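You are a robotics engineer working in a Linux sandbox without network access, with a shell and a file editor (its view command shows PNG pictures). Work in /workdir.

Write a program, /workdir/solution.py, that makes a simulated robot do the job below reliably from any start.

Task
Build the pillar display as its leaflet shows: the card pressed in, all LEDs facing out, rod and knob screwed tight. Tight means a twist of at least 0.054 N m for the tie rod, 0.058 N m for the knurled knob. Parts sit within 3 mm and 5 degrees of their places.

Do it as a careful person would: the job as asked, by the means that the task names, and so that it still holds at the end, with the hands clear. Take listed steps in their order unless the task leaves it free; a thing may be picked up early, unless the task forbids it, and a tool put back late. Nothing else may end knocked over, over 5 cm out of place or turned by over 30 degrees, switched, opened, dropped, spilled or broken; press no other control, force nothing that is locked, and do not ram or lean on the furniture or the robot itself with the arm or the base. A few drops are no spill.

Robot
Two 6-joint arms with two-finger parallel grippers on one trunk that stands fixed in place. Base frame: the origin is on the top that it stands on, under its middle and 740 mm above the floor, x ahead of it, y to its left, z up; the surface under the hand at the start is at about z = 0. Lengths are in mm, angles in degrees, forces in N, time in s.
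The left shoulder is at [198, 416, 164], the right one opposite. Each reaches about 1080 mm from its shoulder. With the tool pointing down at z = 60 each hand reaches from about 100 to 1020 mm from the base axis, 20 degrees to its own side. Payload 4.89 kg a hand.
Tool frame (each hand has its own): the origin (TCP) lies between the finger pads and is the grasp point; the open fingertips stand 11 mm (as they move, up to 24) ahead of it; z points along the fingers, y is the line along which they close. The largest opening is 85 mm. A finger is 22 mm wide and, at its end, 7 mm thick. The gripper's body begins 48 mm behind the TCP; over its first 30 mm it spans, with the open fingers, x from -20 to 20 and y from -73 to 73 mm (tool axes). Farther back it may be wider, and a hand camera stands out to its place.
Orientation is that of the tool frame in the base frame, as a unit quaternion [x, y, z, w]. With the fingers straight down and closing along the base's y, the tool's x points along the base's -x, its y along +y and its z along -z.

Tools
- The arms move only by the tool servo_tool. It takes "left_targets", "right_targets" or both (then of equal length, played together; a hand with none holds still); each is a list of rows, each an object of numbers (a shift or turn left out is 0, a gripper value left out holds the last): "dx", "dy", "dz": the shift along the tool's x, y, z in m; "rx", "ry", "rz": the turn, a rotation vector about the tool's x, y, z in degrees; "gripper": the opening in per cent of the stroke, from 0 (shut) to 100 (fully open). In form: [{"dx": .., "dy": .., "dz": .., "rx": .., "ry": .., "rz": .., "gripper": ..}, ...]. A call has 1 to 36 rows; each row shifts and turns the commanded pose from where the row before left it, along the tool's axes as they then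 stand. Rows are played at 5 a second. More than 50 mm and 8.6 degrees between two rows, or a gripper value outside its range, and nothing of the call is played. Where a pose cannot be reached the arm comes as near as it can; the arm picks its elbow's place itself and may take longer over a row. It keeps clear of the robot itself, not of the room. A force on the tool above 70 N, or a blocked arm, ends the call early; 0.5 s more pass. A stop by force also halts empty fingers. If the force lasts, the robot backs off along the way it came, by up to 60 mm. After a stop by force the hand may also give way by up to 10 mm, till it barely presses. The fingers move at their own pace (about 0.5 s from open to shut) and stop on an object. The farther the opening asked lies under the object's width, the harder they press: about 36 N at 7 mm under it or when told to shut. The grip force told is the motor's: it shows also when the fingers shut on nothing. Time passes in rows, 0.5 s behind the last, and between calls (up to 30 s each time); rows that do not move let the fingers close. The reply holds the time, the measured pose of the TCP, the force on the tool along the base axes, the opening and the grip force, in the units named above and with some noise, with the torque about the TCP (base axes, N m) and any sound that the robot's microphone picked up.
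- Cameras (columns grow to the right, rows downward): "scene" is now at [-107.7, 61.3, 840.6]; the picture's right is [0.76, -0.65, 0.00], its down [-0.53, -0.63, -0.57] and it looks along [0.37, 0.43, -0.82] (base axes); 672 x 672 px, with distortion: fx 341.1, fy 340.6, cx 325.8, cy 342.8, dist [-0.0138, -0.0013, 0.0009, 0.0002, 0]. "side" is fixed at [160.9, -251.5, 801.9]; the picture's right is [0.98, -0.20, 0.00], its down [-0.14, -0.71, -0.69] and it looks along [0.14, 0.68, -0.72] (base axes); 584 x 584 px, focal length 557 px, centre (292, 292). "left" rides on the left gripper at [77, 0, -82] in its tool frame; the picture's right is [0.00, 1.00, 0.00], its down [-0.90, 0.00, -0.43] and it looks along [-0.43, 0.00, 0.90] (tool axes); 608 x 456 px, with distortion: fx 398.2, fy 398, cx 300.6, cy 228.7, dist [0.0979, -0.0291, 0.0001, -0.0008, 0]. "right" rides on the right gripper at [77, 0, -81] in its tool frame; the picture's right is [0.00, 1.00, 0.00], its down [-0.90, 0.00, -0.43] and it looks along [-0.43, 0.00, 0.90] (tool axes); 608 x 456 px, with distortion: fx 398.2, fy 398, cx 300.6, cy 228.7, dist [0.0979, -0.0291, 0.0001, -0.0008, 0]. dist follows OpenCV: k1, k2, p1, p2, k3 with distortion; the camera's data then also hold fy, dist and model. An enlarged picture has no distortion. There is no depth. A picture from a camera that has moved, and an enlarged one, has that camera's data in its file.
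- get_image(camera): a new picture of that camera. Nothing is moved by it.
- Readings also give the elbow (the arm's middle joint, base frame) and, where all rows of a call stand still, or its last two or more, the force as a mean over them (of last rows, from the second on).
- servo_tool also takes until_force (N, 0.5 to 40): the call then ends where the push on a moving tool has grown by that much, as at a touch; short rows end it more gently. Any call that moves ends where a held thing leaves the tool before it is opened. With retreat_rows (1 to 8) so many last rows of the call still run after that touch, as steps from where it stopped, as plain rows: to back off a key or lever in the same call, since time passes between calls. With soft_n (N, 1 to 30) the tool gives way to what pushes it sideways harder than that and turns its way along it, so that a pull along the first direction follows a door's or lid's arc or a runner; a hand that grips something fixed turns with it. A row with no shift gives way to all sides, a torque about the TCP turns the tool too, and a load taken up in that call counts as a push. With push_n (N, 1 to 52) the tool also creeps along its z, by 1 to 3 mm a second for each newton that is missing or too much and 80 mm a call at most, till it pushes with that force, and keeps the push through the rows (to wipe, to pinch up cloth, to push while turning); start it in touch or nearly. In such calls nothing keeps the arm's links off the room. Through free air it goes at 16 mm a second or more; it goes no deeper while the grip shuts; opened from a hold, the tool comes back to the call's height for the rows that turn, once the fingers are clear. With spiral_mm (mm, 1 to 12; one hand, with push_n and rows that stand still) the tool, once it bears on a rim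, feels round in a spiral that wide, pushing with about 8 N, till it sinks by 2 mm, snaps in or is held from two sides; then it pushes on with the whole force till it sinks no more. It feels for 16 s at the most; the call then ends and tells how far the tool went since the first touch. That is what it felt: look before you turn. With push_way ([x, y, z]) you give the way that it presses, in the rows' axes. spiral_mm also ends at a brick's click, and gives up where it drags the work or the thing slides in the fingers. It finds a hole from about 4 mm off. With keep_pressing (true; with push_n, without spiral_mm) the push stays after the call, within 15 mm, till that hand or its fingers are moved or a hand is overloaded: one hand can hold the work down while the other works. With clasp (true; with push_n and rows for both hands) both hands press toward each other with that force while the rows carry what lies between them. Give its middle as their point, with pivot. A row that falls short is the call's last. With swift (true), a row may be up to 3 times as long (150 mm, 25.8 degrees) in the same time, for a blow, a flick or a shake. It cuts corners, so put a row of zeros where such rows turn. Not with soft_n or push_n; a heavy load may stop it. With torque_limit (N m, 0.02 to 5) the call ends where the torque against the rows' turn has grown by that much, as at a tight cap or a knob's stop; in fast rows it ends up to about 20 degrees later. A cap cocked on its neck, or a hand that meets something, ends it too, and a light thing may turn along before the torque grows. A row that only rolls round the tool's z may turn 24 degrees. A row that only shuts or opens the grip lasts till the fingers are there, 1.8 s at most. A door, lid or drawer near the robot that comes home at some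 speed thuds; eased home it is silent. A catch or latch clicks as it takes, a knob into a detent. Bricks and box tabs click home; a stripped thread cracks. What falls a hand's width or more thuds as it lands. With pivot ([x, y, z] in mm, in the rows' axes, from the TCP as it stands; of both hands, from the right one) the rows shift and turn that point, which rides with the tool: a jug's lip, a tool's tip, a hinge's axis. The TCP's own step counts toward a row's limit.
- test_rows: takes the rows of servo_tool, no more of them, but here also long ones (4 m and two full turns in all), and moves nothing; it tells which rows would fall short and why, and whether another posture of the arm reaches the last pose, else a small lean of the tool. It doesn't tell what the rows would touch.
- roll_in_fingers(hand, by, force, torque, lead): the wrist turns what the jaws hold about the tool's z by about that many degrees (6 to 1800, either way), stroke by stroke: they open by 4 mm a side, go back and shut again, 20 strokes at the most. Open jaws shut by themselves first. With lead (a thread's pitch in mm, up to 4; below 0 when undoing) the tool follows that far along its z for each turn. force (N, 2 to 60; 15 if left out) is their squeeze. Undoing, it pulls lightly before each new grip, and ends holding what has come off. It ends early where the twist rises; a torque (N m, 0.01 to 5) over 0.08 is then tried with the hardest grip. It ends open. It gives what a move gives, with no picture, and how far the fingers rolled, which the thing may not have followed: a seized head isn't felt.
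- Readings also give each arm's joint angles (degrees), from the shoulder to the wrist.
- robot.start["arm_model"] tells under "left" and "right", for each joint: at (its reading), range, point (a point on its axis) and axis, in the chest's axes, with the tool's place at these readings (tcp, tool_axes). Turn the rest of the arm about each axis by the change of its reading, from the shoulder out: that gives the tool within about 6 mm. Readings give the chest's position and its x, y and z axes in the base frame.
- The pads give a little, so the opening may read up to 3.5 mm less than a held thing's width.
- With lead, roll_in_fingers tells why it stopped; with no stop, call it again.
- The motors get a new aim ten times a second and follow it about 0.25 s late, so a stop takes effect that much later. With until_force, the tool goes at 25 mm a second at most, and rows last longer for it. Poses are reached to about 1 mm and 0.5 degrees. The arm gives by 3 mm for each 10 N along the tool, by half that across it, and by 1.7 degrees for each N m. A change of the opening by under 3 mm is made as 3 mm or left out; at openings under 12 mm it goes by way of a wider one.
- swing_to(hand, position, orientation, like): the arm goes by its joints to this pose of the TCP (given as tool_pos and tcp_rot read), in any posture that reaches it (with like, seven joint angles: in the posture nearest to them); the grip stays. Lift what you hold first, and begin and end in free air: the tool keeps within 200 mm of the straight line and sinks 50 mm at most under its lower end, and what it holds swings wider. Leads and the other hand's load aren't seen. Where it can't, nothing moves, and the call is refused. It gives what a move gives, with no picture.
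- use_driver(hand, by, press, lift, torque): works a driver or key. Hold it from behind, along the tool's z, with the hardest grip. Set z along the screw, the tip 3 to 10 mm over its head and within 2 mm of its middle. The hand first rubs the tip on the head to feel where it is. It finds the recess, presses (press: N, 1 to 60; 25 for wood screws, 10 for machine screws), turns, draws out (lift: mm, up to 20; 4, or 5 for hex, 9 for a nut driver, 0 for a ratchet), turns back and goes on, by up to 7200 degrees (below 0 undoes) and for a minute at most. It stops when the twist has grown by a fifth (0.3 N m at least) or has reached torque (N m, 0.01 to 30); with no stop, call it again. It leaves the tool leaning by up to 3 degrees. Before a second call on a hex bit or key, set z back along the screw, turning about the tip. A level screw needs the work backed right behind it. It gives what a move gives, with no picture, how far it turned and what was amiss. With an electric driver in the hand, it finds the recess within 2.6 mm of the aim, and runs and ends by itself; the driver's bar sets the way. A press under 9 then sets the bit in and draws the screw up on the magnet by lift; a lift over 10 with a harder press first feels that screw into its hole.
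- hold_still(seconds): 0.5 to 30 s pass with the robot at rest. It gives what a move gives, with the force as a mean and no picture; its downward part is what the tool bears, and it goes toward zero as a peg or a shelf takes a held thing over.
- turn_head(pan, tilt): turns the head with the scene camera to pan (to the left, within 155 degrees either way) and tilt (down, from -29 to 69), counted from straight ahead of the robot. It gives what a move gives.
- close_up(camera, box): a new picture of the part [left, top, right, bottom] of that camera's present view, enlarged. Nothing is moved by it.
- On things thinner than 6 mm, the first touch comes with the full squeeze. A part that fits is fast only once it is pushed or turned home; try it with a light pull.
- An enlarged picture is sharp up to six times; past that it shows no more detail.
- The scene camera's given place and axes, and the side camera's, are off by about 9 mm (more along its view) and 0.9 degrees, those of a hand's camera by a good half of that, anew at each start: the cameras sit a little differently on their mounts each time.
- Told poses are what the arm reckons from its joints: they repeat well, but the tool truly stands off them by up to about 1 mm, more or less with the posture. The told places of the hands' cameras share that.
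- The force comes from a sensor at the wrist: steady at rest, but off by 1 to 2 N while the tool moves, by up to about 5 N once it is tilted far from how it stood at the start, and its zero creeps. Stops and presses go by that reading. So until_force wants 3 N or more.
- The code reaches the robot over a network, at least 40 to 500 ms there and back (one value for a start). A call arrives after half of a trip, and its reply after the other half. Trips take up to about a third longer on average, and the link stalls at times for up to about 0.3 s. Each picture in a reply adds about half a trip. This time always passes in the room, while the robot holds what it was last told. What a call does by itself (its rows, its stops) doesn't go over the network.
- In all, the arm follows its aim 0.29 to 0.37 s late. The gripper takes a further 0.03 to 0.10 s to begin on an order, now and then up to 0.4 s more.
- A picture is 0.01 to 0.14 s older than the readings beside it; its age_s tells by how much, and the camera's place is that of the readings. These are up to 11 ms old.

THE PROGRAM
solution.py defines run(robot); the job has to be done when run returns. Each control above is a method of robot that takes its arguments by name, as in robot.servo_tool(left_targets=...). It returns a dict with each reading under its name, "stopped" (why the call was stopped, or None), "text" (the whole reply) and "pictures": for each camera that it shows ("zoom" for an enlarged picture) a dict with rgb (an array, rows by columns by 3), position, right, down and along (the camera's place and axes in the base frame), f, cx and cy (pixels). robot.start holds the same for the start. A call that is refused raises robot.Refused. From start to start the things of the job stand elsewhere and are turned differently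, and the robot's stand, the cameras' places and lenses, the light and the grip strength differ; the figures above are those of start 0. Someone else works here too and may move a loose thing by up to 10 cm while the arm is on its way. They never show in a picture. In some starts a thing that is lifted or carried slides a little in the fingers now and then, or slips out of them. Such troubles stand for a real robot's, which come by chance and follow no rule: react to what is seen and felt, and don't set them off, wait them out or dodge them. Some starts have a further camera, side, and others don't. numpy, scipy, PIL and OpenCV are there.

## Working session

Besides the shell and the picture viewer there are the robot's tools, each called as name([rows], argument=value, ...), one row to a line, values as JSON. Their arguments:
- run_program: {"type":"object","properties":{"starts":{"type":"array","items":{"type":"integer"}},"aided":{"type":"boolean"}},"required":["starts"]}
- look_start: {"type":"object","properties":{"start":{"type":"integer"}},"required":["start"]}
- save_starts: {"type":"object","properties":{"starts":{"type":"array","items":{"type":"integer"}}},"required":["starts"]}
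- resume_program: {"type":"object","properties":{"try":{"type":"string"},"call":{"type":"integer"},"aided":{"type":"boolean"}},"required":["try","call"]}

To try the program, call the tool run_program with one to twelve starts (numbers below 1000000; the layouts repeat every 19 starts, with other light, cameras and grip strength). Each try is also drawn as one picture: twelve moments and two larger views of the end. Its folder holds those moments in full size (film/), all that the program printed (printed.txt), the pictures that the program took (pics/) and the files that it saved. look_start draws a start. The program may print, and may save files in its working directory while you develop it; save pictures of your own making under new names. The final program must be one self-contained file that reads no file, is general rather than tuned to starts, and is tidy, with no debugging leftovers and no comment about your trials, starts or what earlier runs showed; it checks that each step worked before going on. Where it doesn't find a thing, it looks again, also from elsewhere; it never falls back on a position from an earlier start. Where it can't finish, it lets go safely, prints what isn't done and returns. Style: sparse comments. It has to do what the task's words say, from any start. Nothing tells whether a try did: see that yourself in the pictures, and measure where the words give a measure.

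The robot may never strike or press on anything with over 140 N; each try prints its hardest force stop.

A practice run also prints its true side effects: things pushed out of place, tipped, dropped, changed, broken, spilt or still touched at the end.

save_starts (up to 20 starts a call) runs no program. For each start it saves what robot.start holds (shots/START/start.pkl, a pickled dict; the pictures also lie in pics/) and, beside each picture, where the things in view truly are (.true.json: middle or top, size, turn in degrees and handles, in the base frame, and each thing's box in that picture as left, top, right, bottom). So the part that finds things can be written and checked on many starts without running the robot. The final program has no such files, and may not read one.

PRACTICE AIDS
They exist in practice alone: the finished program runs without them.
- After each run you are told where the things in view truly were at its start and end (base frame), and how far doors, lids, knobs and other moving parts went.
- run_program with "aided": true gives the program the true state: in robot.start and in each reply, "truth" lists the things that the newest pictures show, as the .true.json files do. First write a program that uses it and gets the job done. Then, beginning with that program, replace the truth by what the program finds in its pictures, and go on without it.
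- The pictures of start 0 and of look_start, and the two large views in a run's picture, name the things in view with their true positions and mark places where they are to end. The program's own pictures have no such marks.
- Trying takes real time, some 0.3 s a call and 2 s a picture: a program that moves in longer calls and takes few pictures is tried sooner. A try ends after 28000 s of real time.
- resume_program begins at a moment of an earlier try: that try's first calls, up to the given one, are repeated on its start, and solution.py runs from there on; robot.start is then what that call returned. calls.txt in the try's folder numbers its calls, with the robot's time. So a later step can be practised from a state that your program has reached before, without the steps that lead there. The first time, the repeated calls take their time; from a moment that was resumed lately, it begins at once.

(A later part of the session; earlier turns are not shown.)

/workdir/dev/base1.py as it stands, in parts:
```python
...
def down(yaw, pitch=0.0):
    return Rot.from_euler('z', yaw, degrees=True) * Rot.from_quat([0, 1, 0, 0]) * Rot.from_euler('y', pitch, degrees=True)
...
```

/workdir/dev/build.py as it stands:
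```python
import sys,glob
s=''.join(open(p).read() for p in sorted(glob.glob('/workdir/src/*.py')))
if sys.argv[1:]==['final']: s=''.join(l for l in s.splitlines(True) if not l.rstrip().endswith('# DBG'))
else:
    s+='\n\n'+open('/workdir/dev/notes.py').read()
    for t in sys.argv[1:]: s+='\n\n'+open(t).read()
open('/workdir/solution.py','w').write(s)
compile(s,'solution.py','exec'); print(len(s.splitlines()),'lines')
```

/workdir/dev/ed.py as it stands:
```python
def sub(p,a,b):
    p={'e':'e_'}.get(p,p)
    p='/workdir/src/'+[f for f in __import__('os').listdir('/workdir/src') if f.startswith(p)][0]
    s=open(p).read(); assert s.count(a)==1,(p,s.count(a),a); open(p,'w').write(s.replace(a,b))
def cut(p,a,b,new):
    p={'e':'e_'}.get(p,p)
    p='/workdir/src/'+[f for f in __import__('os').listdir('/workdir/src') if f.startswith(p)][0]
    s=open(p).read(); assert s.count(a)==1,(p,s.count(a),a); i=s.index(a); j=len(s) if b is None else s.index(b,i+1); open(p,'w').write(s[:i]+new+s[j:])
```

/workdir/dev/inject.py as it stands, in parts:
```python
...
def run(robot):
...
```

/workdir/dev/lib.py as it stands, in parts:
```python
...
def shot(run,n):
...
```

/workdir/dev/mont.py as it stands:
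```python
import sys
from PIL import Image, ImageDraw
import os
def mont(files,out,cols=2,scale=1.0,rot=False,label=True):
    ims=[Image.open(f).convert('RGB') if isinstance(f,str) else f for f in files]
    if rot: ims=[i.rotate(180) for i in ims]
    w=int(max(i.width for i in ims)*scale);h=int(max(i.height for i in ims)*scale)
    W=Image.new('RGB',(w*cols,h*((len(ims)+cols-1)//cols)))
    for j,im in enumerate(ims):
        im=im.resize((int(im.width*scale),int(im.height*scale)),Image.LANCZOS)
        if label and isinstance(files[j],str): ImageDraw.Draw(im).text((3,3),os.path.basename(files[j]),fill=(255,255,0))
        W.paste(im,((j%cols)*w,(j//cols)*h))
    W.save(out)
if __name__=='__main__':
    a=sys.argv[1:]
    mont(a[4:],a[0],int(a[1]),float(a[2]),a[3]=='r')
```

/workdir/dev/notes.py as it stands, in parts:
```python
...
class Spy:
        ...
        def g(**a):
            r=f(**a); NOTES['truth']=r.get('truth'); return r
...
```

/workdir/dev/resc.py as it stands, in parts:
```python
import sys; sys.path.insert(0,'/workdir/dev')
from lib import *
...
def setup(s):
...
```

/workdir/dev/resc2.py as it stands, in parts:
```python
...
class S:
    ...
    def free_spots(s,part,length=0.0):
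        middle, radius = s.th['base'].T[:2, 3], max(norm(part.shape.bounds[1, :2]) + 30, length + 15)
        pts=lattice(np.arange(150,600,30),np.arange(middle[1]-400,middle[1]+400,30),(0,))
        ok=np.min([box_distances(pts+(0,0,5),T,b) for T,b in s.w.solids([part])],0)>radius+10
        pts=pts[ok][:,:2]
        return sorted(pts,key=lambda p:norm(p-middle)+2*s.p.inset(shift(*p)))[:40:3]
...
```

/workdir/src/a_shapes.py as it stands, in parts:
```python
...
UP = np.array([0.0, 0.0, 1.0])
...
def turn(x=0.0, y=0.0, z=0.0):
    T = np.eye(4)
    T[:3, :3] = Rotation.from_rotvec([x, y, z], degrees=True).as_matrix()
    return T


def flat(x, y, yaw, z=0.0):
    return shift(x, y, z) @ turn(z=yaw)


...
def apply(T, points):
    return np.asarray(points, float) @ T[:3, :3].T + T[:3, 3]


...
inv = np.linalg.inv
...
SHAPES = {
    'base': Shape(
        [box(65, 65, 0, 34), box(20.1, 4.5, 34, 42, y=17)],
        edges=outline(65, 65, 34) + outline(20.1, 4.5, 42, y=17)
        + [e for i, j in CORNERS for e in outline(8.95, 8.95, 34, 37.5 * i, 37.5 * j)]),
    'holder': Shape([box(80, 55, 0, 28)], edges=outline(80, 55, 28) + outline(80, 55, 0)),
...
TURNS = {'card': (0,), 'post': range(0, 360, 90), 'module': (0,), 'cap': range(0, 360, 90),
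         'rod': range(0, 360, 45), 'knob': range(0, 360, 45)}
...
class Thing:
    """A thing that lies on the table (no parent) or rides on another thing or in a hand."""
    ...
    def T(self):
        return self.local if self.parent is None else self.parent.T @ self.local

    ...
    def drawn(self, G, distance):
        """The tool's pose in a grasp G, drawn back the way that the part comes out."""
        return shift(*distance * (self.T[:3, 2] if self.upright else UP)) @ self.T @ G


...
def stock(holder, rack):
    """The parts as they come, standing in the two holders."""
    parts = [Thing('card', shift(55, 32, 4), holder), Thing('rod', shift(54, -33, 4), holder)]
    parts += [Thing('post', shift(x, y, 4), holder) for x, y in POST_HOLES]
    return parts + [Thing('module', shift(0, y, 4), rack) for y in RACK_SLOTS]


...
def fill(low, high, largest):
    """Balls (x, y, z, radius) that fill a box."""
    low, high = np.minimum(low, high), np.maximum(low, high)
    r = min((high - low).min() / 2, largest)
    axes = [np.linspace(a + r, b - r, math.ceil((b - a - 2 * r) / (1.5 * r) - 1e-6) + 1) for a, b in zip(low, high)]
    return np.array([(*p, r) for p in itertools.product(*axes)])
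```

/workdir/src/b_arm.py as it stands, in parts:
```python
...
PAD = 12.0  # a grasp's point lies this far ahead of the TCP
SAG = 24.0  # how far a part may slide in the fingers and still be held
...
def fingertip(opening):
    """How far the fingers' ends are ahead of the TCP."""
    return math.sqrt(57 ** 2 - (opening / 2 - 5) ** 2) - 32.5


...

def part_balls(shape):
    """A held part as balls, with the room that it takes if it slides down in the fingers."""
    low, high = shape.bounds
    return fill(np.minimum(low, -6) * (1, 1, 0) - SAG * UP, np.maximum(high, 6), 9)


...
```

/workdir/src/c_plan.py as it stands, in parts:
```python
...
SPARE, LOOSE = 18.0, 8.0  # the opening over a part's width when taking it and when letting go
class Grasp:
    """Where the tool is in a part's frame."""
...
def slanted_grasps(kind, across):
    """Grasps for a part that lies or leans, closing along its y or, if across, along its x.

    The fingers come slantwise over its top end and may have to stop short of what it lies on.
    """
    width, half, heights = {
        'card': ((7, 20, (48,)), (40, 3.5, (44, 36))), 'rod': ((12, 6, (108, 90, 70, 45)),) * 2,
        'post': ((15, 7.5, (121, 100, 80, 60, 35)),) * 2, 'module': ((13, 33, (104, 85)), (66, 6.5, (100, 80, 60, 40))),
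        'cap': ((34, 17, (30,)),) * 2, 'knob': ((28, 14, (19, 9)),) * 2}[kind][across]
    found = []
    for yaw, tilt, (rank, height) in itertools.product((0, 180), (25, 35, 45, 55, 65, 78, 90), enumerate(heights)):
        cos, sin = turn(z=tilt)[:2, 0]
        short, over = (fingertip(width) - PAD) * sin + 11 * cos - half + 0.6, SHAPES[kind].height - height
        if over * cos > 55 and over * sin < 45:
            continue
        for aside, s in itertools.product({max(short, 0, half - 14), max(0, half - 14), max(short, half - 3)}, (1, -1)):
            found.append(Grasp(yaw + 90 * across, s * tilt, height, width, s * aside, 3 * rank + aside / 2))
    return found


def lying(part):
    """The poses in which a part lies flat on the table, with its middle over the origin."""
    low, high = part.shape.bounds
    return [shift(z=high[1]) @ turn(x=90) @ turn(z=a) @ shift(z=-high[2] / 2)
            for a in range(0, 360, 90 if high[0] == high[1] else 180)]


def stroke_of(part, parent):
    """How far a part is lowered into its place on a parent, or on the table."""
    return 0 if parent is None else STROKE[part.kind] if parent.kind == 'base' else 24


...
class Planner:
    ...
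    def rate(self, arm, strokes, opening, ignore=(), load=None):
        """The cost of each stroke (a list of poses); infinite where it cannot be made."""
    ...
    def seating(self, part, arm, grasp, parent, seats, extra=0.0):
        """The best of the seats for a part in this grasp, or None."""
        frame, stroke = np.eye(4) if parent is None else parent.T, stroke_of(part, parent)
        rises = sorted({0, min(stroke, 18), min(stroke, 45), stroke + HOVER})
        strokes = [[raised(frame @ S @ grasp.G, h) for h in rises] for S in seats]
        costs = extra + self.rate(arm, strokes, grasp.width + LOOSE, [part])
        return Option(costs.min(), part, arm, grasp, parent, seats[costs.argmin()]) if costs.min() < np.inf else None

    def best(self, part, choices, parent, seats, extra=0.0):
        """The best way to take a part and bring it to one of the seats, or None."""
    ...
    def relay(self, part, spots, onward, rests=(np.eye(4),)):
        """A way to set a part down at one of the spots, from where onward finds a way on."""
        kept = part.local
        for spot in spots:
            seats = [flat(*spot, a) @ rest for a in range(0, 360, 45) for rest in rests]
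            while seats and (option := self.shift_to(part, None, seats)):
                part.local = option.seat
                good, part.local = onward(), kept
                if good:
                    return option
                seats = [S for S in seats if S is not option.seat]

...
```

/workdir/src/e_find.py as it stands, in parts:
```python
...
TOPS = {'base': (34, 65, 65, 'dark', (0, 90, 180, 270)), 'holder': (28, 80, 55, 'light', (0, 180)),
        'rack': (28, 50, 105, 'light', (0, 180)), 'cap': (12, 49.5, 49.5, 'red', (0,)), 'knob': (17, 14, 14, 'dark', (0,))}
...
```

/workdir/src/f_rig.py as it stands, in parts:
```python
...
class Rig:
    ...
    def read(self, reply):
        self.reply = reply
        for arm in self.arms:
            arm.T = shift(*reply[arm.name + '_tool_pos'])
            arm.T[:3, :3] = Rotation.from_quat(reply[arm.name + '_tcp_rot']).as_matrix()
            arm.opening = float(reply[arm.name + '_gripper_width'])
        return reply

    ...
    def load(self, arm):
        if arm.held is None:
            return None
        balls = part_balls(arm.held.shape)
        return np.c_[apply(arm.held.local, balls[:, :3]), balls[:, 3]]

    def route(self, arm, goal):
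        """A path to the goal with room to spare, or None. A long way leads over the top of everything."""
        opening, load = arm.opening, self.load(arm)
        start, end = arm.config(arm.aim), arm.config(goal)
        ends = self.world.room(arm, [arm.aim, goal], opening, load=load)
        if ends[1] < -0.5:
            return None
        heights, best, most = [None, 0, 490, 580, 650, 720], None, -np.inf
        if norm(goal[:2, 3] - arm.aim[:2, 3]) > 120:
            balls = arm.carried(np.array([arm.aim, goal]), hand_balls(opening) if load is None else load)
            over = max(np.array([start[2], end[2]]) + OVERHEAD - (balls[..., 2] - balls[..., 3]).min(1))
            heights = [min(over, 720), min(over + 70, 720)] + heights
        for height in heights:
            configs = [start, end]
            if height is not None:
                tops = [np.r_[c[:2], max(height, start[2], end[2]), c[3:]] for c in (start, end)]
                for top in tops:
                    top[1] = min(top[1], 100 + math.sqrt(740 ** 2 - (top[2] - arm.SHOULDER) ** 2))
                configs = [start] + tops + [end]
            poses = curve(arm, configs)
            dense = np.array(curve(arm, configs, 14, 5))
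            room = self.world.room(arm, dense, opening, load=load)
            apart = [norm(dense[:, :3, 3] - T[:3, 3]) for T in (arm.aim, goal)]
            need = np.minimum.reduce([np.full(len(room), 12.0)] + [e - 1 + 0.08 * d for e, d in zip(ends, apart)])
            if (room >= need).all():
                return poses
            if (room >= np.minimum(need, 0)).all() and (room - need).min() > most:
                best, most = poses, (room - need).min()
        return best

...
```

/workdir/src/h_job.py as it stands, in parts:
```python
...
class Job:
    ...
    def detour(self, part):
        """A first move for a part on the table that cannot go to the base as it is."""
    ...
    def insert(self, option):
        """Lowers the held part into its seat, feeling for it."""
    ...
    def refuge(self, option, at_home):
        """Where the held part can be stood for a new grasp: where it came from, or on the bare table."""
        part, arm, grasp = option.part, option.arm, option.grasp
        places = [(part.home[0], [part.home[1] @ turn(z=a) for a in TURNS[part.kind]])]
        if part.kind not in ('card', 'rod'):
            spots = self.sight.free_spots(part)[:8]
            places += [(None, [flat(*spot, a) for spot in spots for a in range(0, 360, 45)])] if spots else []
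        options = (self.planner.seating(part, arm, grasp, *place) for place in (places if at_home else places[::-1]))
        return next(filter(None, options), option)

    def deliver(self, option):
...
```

run_program(starts=[54,55,56,49], aided=true)

```text
start 54: the program ran to its end; ended at 238 s after 86 calls; force stops 0; side effects: none; picture: runs/037_start54/film.png
truly, at the start (base frame, mm): pillar base middle [252.0, -52.0, 21.0], turned 79.0 degrees; corner post middle [307.0, 201.0, 75.0], turned -130.0 degrees; corner post middle [272.0, 159.0, 75.0], turned -130.0 degrees; corner post middle [356.0, 160.0, 75.0], turned -130.0 degrees; corner post middle [321.0, 118.0, 75.0], turned -130.0 degrees; narrow led module middle [206.0, -206.0, 64.0], turned -104.0 degrees; narrow led module middle [259.0, -219.0, 64.0], turned -104.0 degrees; narrow led module middle [311.0, -232.0, 64.0], turned -104.0 degrees; narrow led module middle [364.0, -245.0, 64.0], turned -104.0 degrees; pillar cap middle [414.0, -379.0, 13.0], turned -179.0 degrees; player card middle [286.0, 76.0, 34.0], turned -130.0 degrees; tie rod middle [235.0, 120.0, 83.0], turned -130.0 degrees; knurled knob middle [371.0, -75.0, 9.0], turned -19.0 degrees; pillar leaflet middle [536.0, 0.0, 133.0], turned -89.0 degrees; carrying handle middle [421.0, -570.0, 26.0], turned -90.0 degrees; side lock middle [359.0, -538.0, 16.0], turned -90.0 degrees
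truly, at the end (base frame, mm): pillar base middle [252.0, -52.0, 21.0], turned 79.0 degrees; corner post middle [307.0, 201.0, 75.0], turned -130.0 degrees; corner post middle [272.0, 159.0, 75.0], turned -130.0 degrees; corner post middle [356.0, 160.0, 75.0], turned -130.0 degrees; corner post middle [321.0, 118.0, 75.0], turned -130.0 degrees; narrow led module middle [206.0, -206.0, 64.0], turned -104.0 degrees; narrow led module middle [259.0, -219.0, 64.0], turned -104.0 degrees; narrow led module middle [311.0, -232.0, 64.0], turned -104.0 degrees; narrow led module middle [364.0, -245.0, 64.0], turned -104.0 degrees; pillar cap middle [414.0, -379.0, 13.0], turned -179.0 degrees; player card middle [232.0, 108.0, 57.0], turned -58.0 degrees; tie rod middle [236.0, 120.0, 83.0], turned -130.0 degrees; knurled knob middle [371.0, -75.0, 9.0], turned -19.0 degrees; post holder middle [296.0, 139.0, 14.0], turned -130.0 degrees; pillar leaflet middle [536.0, 0.0, 133.0], turned -89.0 degrees; module holder middle [285.0, -226.0, 14.0], turned -104.0 degrees
Trying again: the holder has to be looked at again.
Trying again: injected.
Trying again: no arm can bring the card to the base.
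Trying again: no arm can bring the card to the base.
Trying again: no arm can bring the card to the base.
Trying again: no arm can bring the card to the base.
Trying again: no arm can bring the card to the base.
Stopped no arm can bring the card to the base ['card', 'rod', 'post', 'post', 'post', 'post', 'module', 'module', 'module', 'module', 'cap', 'knob']

start 55: the program ran to its end; ended at 247 s after 88 calls; force stops 0; side effects: none; picture: runs/037_start55/film.png
truly, at the start (base frame, mm): pillar base middle [229.0, 222.0, 21.0], turned -39.0 degrees; corner post middle [422.0, 313.0, 75.0], turned -101.0 degrees; corner post middle [412.0, 259.0, 75.0], turned -101.0 degrees; corner post middle [485.0, 301.0, 75.0], turned -101.0 degrees; corner post middle [475.0, 247.0, 75.0], turned -101.0 degrees; narrow led module middle [200.0, 37.0, 64.0], turned -84.0 degrees; narrow led module middle [254.0, 42.0, 64.0], turned -84.0 degrees; narrow led module middle [308.0, 48.0, 64.0], turned -84.0 degrees; narrow led module middle [362.0, 54.0, 64.0], turned -84.0 degrees; pillar cap middle [449.0, -213.0, 13.0], turned -63.0 degrees; player card middle [465.0, 193.0, 34.0], turned -101.0 degrees; tie rod middle [399.0, 207.0, 83.0], turned -101.0 degrees; knurled knob middle [234.0, -83.0, 9.0], turned 17.0 degrees; pillar leaflet middle [624.0, 140.0, 133.0], turned -90.0 degrees; post holder middle [443.0, 253.0, 14.0], turned -101.0 degrees; module holder middle [281.0, 45.0, 14.0], turned -84.0 degrees
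truly, at the end (base frame, mm): pillar base middle [229.0, 222.0, 21.0], turned -39.0 degrees; corner post middle [422.0, 312.0, 75.0], turned -100.0 degrees; corner post middle [412.0, 258.0, 75.0], turned -100.0 degrees; corner post middle [485.0, 301.0, 75.0], turned -100.0 degrees; corner post middle [475.0, 247.0, 75.0], turned -100.0 degrees; narrow led module middle [200.0, 37.0, 64.0], turned -84.0 degrees; narrow led module middle [254.0, 42.0, 64.0], turned -84.0 degrees; narrow led module middle [308.0, 48.0, 64.0], turned -84.0 degrees; narrow led module middle [362.0, 54.0, 64.0], turned -84.0 degrees; pillar cap middle [449.0, -213.0, 13.0], turned -63.0 degrees; player card middle [418.0, 53.0, 30.0], turned 129.0 degrees; tie rod middle [400.0, 207.0, 83.0], turned -100.0 degrees; knurled knob middle [234.0, -83.0, 9.0], turned 17.0 degrees; module holder middle [281.0, 45.0, 14.0], turned -84.0 degrees; pillar leaflet middle [624.0, 140.0, 133.0], turned -90.0 degrees; post holder middle [444.0, 252.0, 14.0], turned -100.0 degrees
Trying again: the holder has to be looked at again.
Trying again: injected.
Trying again: no arm can bring the card to the base.
Trying again: no arm can bring the card to the base.
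Trying again: no arm can bring the card to the base.
Trying again: no arm can bring the card to the base.
Trying again: no arm can bring the card to the base.
Stopped no arm can bring the card to the base ['card', 'rod', 'post', 'post', 'post', 'post', 'module', 'module', 'module', 'module', 'cap', 'knob']

start 56: the program ran to its end; ended at 284 s after 135 calls; force stops 0; side effects: none; picture: runs/037_start56/film.png
truly, at the start (base frame, mm): pillar base middle [390.0, 468.0, 21.0], turned 73.0 degrees; corner post middle [422.0, 743.0, 75.0], turned -106.0 degrees; corner post middle [407.0, 690.0, 75.0], turned -106.0 degrees; corner post middle [483.0, 726.0, 75.0], turned -106.0 degrees; corner post middle [469.0, 673.0, 75.0], turned -106.0 degrees; narrow led module middle [253.0, 302.0, 64.0], turned -93.0 degrees; narrow led module middle [307.0, 299.0, 64.0], turned -93.0 degrees; narrow led module middle [361.0, 296.0, 64.0], turned -93.0 degrees; narrow led module middle [415.0, 293.0, 64.0], turned -93.0 degrees; pillar cap middle [374.0, 116.0, 13.0], turned 78.0 degrees; player card middle [454.0, 619.0, 34.0], turned -106.0 degrees; tie rod middle [390.0, 639.0, 83.0], turned -106.0 degrees; knurled knob middle [222.0, 97.0, 9.0], turned 0.0 degrees; carrying handle middle [471.0, -70.0, 26.0], turned -90.0 degrees; post holder middle [438.0, 681.0, 14.0], turned -106.0 degrees; side lock middle [409.0, -38.0, 16.0], turned -90.0 degrees
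truly, at the end (base frame, mm): pillar base middle [390.0, 468.0, 21.0], turned 74.0 degrees; corner post middle [422.0, 743.0, 75.0], turned -105.0 degrees; corner post middle [407.0, 690.0, 75.0], turned -105.0 degrees; corner post middle [483.0, 726.0, 75.0], turned -105.0 degrees; corner post middle [469.0, 673.0, 75.0], turned -105.0 degrees; narrow led module middle [253.0, 302.0, 64.0], turned -93.0 degrees; narrow led module middle [307.0, 299.0, 64.0], turned -93.0 degrees; narrow led module middle [361.0, 296.0, 64.0], turned -93.0 degrees; narrow led module middle [415.0, 293.0, 64.0], turned -93.0 degrees; pillar cap middle [374.0, 116.0, 13.0], turned 78.0 degrees; player card middle [373.0, 472.0, 65.0], turned 73.0 degrees; tie rod middle [356.0, 383.0, 37.0], turned -53.0 degrees; knurled knob middle [222.0, 97.0, 9.0], turned 0.0 degrees; module holder middle [334.0, 297.0, 14.0], turned -93.0 degrees; pillar leaflet middle [624.0, 490.0, 133.0], turned -90.0 degrees; post holder middle [438.0, 681.0, 14.0], turned -105.0 degrees
Trying again: the holder has to be looked at again.
Trying again: injected.
Trying again: the left arm has no free path.
Trying again: the left arm has no free path.
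Trying again: the left arm has no free path.
Trying again: the left arm has no free path.
Trying again: the left arm has no free path.
Trying again: the left arm has no free path.
Trying again: the left arm has no free path.
Trying again: the left arm has no free path.
Stopped the rod cannot be set down ['rod', 'post', 'post', 'post', 'post', 'module', 'module', 'module', 'module', 'cap', 'knob']

start 49: the program ran to its end; ended at 256 s after 97 calls; force stops 0; side effects: none; picture: runs/037_start49/film.png
truly, at the start (base frame, mm): pillar base middle [299.0, 527.0, 21.0], turned 90.0 degrees; corner post middle [291.0, 751.0, 75.0], turned -93.0 degrees; corner post middle [288.0, 696.0, 75.0], turned -93.0 degrees; corner post middle [355.0, 748.0, 75.0], turned -93.0 degrees; corner post middle [352.0, 693.0, 75.0], turned -93.0 degrees; narrow led module middle [232.0, 381.0, 64.0], turned -98.0 degrees; narrow led module middle [285.0, 374.0, 64.0], turned -98.0 degrees; narrow led module middle [339.0, 366.0, 64.0], turned -98.0 degrees; narrow led module middle [392.0, 359.0, 64.0], turned -98.0 degrees; pillar cap middle [97.0, 219.0, 13.0], turned -119.0 degrees; player card middle [349.0, 638.0, 34.0], turned -93.0 degrees; tie rod middle [282.0, 643.0, 83.0], turned -93.0 degrees; knurled knob middle [406.0, 491.0, 9.0], turned -46.0 degrees; pillar leaflet middle [575.0, 575.0, 133.0], turned -90.0 degrees; carrying handle middle [421.0, -20.0, 26.0], turned -90.0 degrees; side lock middle [359.0, 12.0, 16.0], turned -90.0 degrees
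truly, at the end (base frame, mm): pillar base middle [299.0, 527.0, 21.0], turned 90.0 degrees; corner post middle [291.0, 751.0, 75.0], turned -93.0 degrees; corner post middle [288.0, 696.0, 75.0], turned -93.0 degrees; corner post middle [355.0, 748.0, 75.0], turned -93.0 degrees; corner post middle [352.0, 693.0, 75.0], turned -93.0 degrees; narrow led module middle [275.0, 375.0, 64.0], turned -97.0 degrees; narrow led module middle [329.0, 368.0, 64.0], turned -97.0 degrees; narrow led module middle [383.0, 361.0, 64.0], turned -97.0 degrees; narrow led module middle [436.0, 354.0, 64.0], turned -97.0 degrees; pillar cap middle [97.0, 219.0, 13.0], turned -119.0 degrees; player card middle [374.0, 595.0, 20.0], turned 77.0 degrees; tie rod middle [283.0, 644.0, 83.0], turned -93.0 degrees; knurled knob middle [406.0, 491.0, 9.0], turned -46.0 degrees; pillar leaflet middle [575.0, 575.0, 133.0], turned -90.0 degrees; post holder middle [320.0, 695.0, 14.0], turned -93.0 degrees; module holder middle [356.0, 364.0, 14.0], turned -97.0 degrees
Trying again: the holder has to be looked at again.
Trying again: injected.
Trying again: no arm can bring the card to the base.
Trying again: no arm can bring the card to the base.
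Trying again: no arm can bring the card to the base.
Trying again: no arm can bring the card to the base.
Trying again: no arm can bring the card to the base.
Stopped no arm can bring the card to the base ['card', 'rod', 'post', 'post', 'post', 'post', 'module', 'module', 'module', 'module', 'cap', 'knob']
```

```bash
cd /workdir && python3 dev/chk.py 037 | grep -v "no arm\|no free"; python3 - <<'E'
import glob,sys,re
sys.path.insert(0,'dev')
from mont import mont
fs=[sorted(glob.glob(f'runs/037_start{s}/dbg/*near*.jpg'))[-1] for s in (54,55,49)]+[sorted(glob.glob('runs/037_start56/dbg/*.jpg'))[-1]]
mont(fs,'/tmp/a.png',2,1.0)
E
```

```text
== 037_start49
46 survey 10 [690. 1110. -830.] base 1.23 holder 0.85 rack 1.21 cap 0.00 knob 1.06
107 room [44.56 -6.27] [0. 0.]
131 slide rack [44.56 -6.27] [45.6 -6.7]
141 INJECT mover holder [-57. -79.] -12
146 look holder n=63 s=0.10 #18
151 trouble the holder has to be looked at again
177 INJECT drop card [322. 606. 248.]
205 far card [325. 606.] 0.52 0.52 0.42 #23
224 near card 0.52 TRUE [0.2 -0.7 -0.2] tilt 90 #24
224 found card None True 0 [345.2 600.7 19.8 120.6 -13.9 120.6] TRUE [0.2 -0.7 -0.2] tilt 90
== 037_start54
48 survey 10 [690. 570. -1420.] base 1.15 holder 1.04 rack 0.55 cap 1.28 knob 1.19
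124 INJECT mover holder [-24. -43.] -12
130 look holder n=72 s=0.21 #14
135 trouble the holder has to be looked at again
158 INJECT drop card [266. -18. 258.]
187 far card [258. -13.] 0.38 0.38 0.32 #20
206 near card 0.46 TRUE [-0.4 0.4 0.7] tilt 175 #21
206 found card None True 0 [234.7 109.2 87.0 153.6 -85.1 -3.7 ] TRUE [-0.4 0.4 0.7] tilt 175
== 037_start55
48 survey 10 [740. 700. -1280.] base 0.52 holder 1.15 rack 1.32 cap 1.29 knob 1.07
100 INJECT mover holder [-22. -54.] 25
107 look holder n=75 s=0.23 #10
112 trouble the holder has to be looked at again
134 INJECT drop card [306. 189. 267.]
154 far card [304. 191.] 0.23 0.21 0.20 #15
176 near card 0.19 TRUE [-18.7 -247.8 41.6] tilt 180 #16
195 far card [466. 191.] 0.24 0.22 0.20 #17
215 near card 0.58 TRUE [0. -0.7 -1. ] tilt 180 #18
215 found card None True 0 [417.6 52.6 58.5 162.1 -77.5 -0.4] TRUE [0. -0.7 -1. ] tilt 180
== 037_start56
47 survey 10 [740. 1060. -910.] base 1.23 holder 0.99 rack 0.76 cap 1.25 knob 1.18
96 INJECT mover holder [36. 2.] -14
102 look holder n=84 s=0.35 #12
105 trouble the holder has to be looked at again
124 hand card 2 [-0.1 0.0 -0.3 0. -0.0 0. ] TRUE [-0.7 -0.5 1.2] tilt 1 #17
145 over card (1.8, 0.0) [-0.3 -0.5 8.4 -0.0 0.0 0.0]
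171 card 25 -0.8 snap [-0.9 1. 0.2]
203 INJECT drop rod [404. 465. 191.]
229 far rod [404. 465.] 0.51 0.50 0.50 #24
251 near rod 0.54 TRUE [-0.6 -0.4 -2.2] tilt 95 #25
251 found rod None True 0 [412.0 434.4 43.5 88.4 -38.7 -35.8] TRUE [-0.3 -0.7 -2.2] tilt 95
251 choose rod left 55.7 None [450. 186. 6.] 12 78
266 pin2 rod 0.5 [-0.0 0.0 0.0 0.0 0.0 -0. ] TRUE [-0.3 -0.7 -2.2] tilt 95 n=73 s=0.6 #26
274 STOP the rod cannot be set down
rolls [] locates 5 hops 4 end 274 STOP the rod cannot be set down
```

View /tmp/a.png

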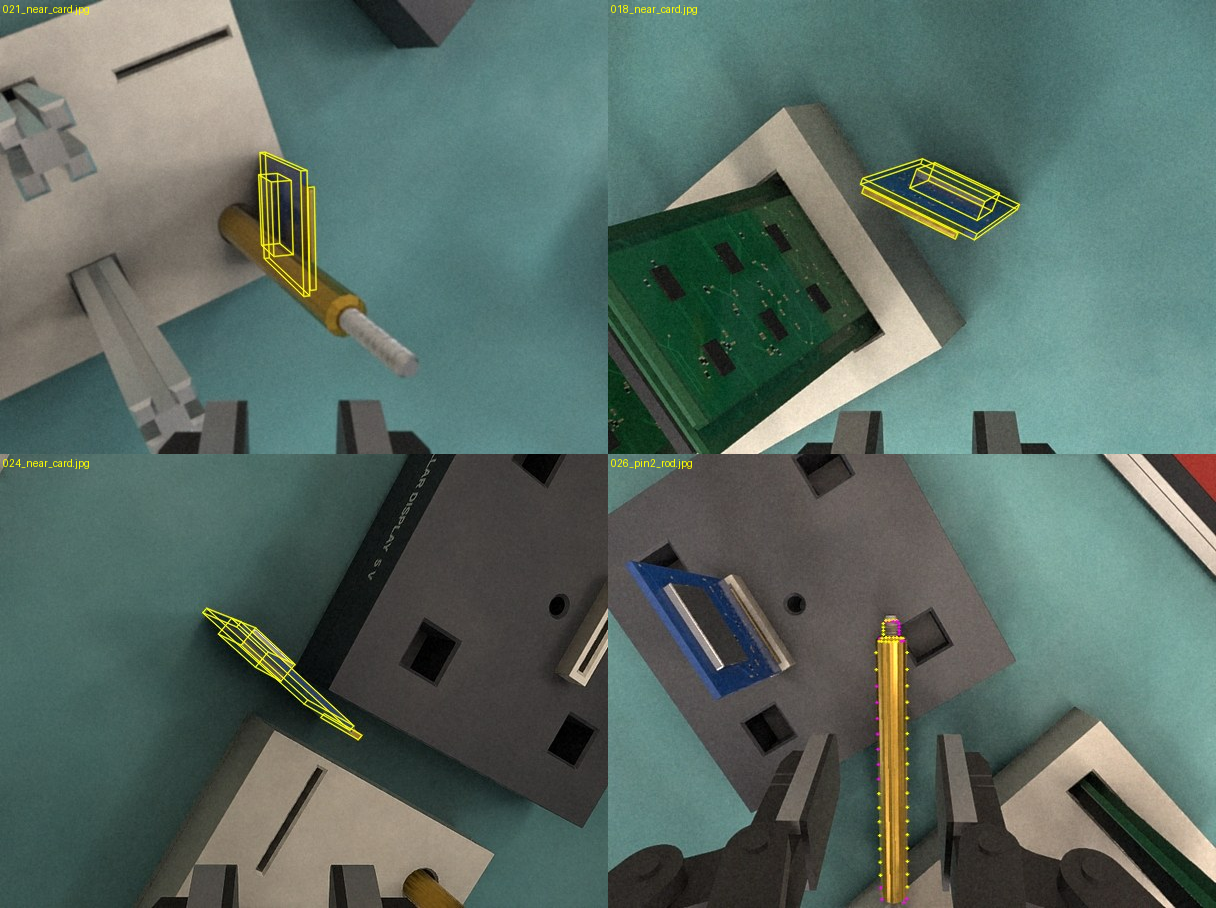

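```bash
cd /workdir && cat > /tmp/e1.py <<'E'
import sys; sys.path.insert(0,'/workdir/dev')
from ed import *
cut('c',"    found = []\n    for yaw, tilt, (rank, height)","def lying",'''    found, tilts = [], (25, 35, 45, 55, 65, 78, 90, 115, 135, 155)
    for yaw, tilt, (rank, height) in itertools.product((0, 180), tilts, enumerate(heights)):
        cos, sin = np.abs(turn(z=tilt)[:2, 0])
        short = (fingertip(width) - PAD) * sin + 11 * cos - half + 0.6
        over = SHAPES[kind].height - height if tilt < 90 else height
        if over * cos > 55 and over * sin < 45:
            continue
        for aside, s in itertools.product({max(short, 0, half - 14), max(0, half - 14), max(short, half - 3)}, (1, -1)):
            found.append(Grasp(yaw + 90 * across, s * tilt, height, width, s * aside, 3 * rank + aside / 2))
    return found


''')
sub('c',"'card': ((7, 20, (48,)), (40, 3.5, (44, 36)))","'card': ((7, 20, (48, 40)), (40, 3.5, (44, 36, 24)))")
sub('c',"""        costs = extra + self.rate(arm, strokes, grasp.width + LOOSE, [part])
""","""        costs = extra + self.rate(arm, strokes, grasp.width + LOOSE, [part])
        if parent is None and costs.min() < np.inf:
            costs += self.rate(arm, [s[-1:] for s in strokes], grasp.width, [part], part_balls(part.shape, inv(grasp.G)))
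""")
sub('b',"""def part_balls(shape):
    \"\"\"A held part as balls, with the room that it takes if it slides down in the fingers.\"\"\"
    low, high = shape.bounds
    return fill(np.minimum(low, -6) * (1, 1, 0) - SAG * UP, np.maximum(high, 6), 9)""","""def part_balls(shape, T):
    \"\"\"A part held at pose T in the tool frame as balls, with the room that it takes if it slides down.\"\"\"
    low, high = shape.bounds
    balls = fill(np.minimum(low, -6) * (1, 1, 0) - SAG * UP, np.maximum(high, 6), 9)
    return np.c_[apply(T, balls[:, :3]), balls[:, 3]]""")
cut('f',"        if arm.held is None:\n            return None\n        balls = part_balls","    def route","""        return arm.held and part_balls(arm.held.shape, arm.held.local)

""")
cut('h',"        places = [(part.home[0],","        return next(filter",'''        places = [(part.home[0], [part.home[1] @ turn(z=a) for a in TURNS[part.kind]])]
        rests = [([np.eye(4)], 0)] * (part.kind not in ('card', 'rod'))
        for poses, length in rests + [(lying(part), part.shape.height / 2)] * (not part.upright):
            spots = self.sight.free_spots(part, length)[:8]
            places += [(None, table_seats(spots, poses))] if spots else []
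        options = (self.planner.seating(part, arm, grasp, *place) for place in (places if at_home else places[::-1]))
''')
sub('c',"seats = [flat(*spot, a) @ rest for a in range(0, 360, 45) for rest in rests]","seats = table_seats([spot], rests)")
sub('c',"def stroke_of(",'''def table_seats(spots, rests):
    return [flat(*spot, a) @ rest for spot in spots for a in range(0, 360, 45) for rest in rests]


def stroke_of(''')
E
python3 /tmp/e1.py; cat > dev/resc3.py <<'E'
from resc import *
exec(open('/workdir/dev/resc2.py').read().split('rng=')[0])
def case(run):
    f=sorted(glob.glob(f'/workdir/runs/{run}*/dbg/*near*.pkl'))[-1]; n=int(f.split('/')[-1][:3]); kind=f.split('_')[-1][:-4]
    s=int(run.split('start')[1])%19; w,th=setup(s); _,things,_,d=shot(run,n); w.things=things; th={t.kind:t for t in things if t.kind in TOPS}
    part=Thing(kind,d['pose']); part.views=[1]; w.things.append(part)
    st=[t for t in stock(th['holder'],th['rack']) if t.kind==kind]; part.home=st[0].home if st else (None,np.eye(4))
    if part.shape.rounds: part.local = part.T @ turn(z=math.degrees(math.atan2(-part.T[2, 0], part.T[2, 1])))
    p=Planner(w); job=Job.__new__(Job); job.planner=p; job.sight=S(w,th,p); job.base=th['base']; t0=time.time()
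    o=job.detour(part)
    picks=[int((p.rate(a,[[part.drawn(g.G,h) for h in (0,25,32)] for g in ch],min(ch[0].width+18,85),[part])<np.inf).sum()) for ac in (0,1) for a in w.arms for ch in [slanted_grasps(kind,ac)]]
    print(run,kind,picks,'NONE' if o is None else (o.parent.kind if o.parent else 'stand' if o.seat[2,2]>.5 else 'lay',o.arm.name,o.grasp.width,round(o.cost)),f'{time.time()-t0:.0f}s',flush=True)
for r in sys.argv[1:]: case(r)
E
timeout 550 python3 dev/resc3.py 036_start49 036_start55 036_start56 037_start49 037_start54 037_start55 037_start56
```

```text
036_start49 card [0, 0, 27, 0] ('base', 'left', 40, 23) 1s
036_start55 card [0, 0, 2, 2] ('lay', 'left', 40, 49) 6s
036_start56 card [0, 0, 20, 0] ('base', 'left', 40, 33) 1s
037_start49 card [30, 0, 0, 0] NONE 17s
037_start54 card [2, 2, 8, 12] ('lay', 'right', 40, 104) 13s
037_start55 card [6, 8, 20, 12] ('lay', 'left', 40, 101) 13s
037_start56 rod [0, 0, 12, 4] ('lay', 'left', 12, 56) 23s
```

```bash
cd /workdir && python3 dev/build.py
```

```text
2309 lines
```

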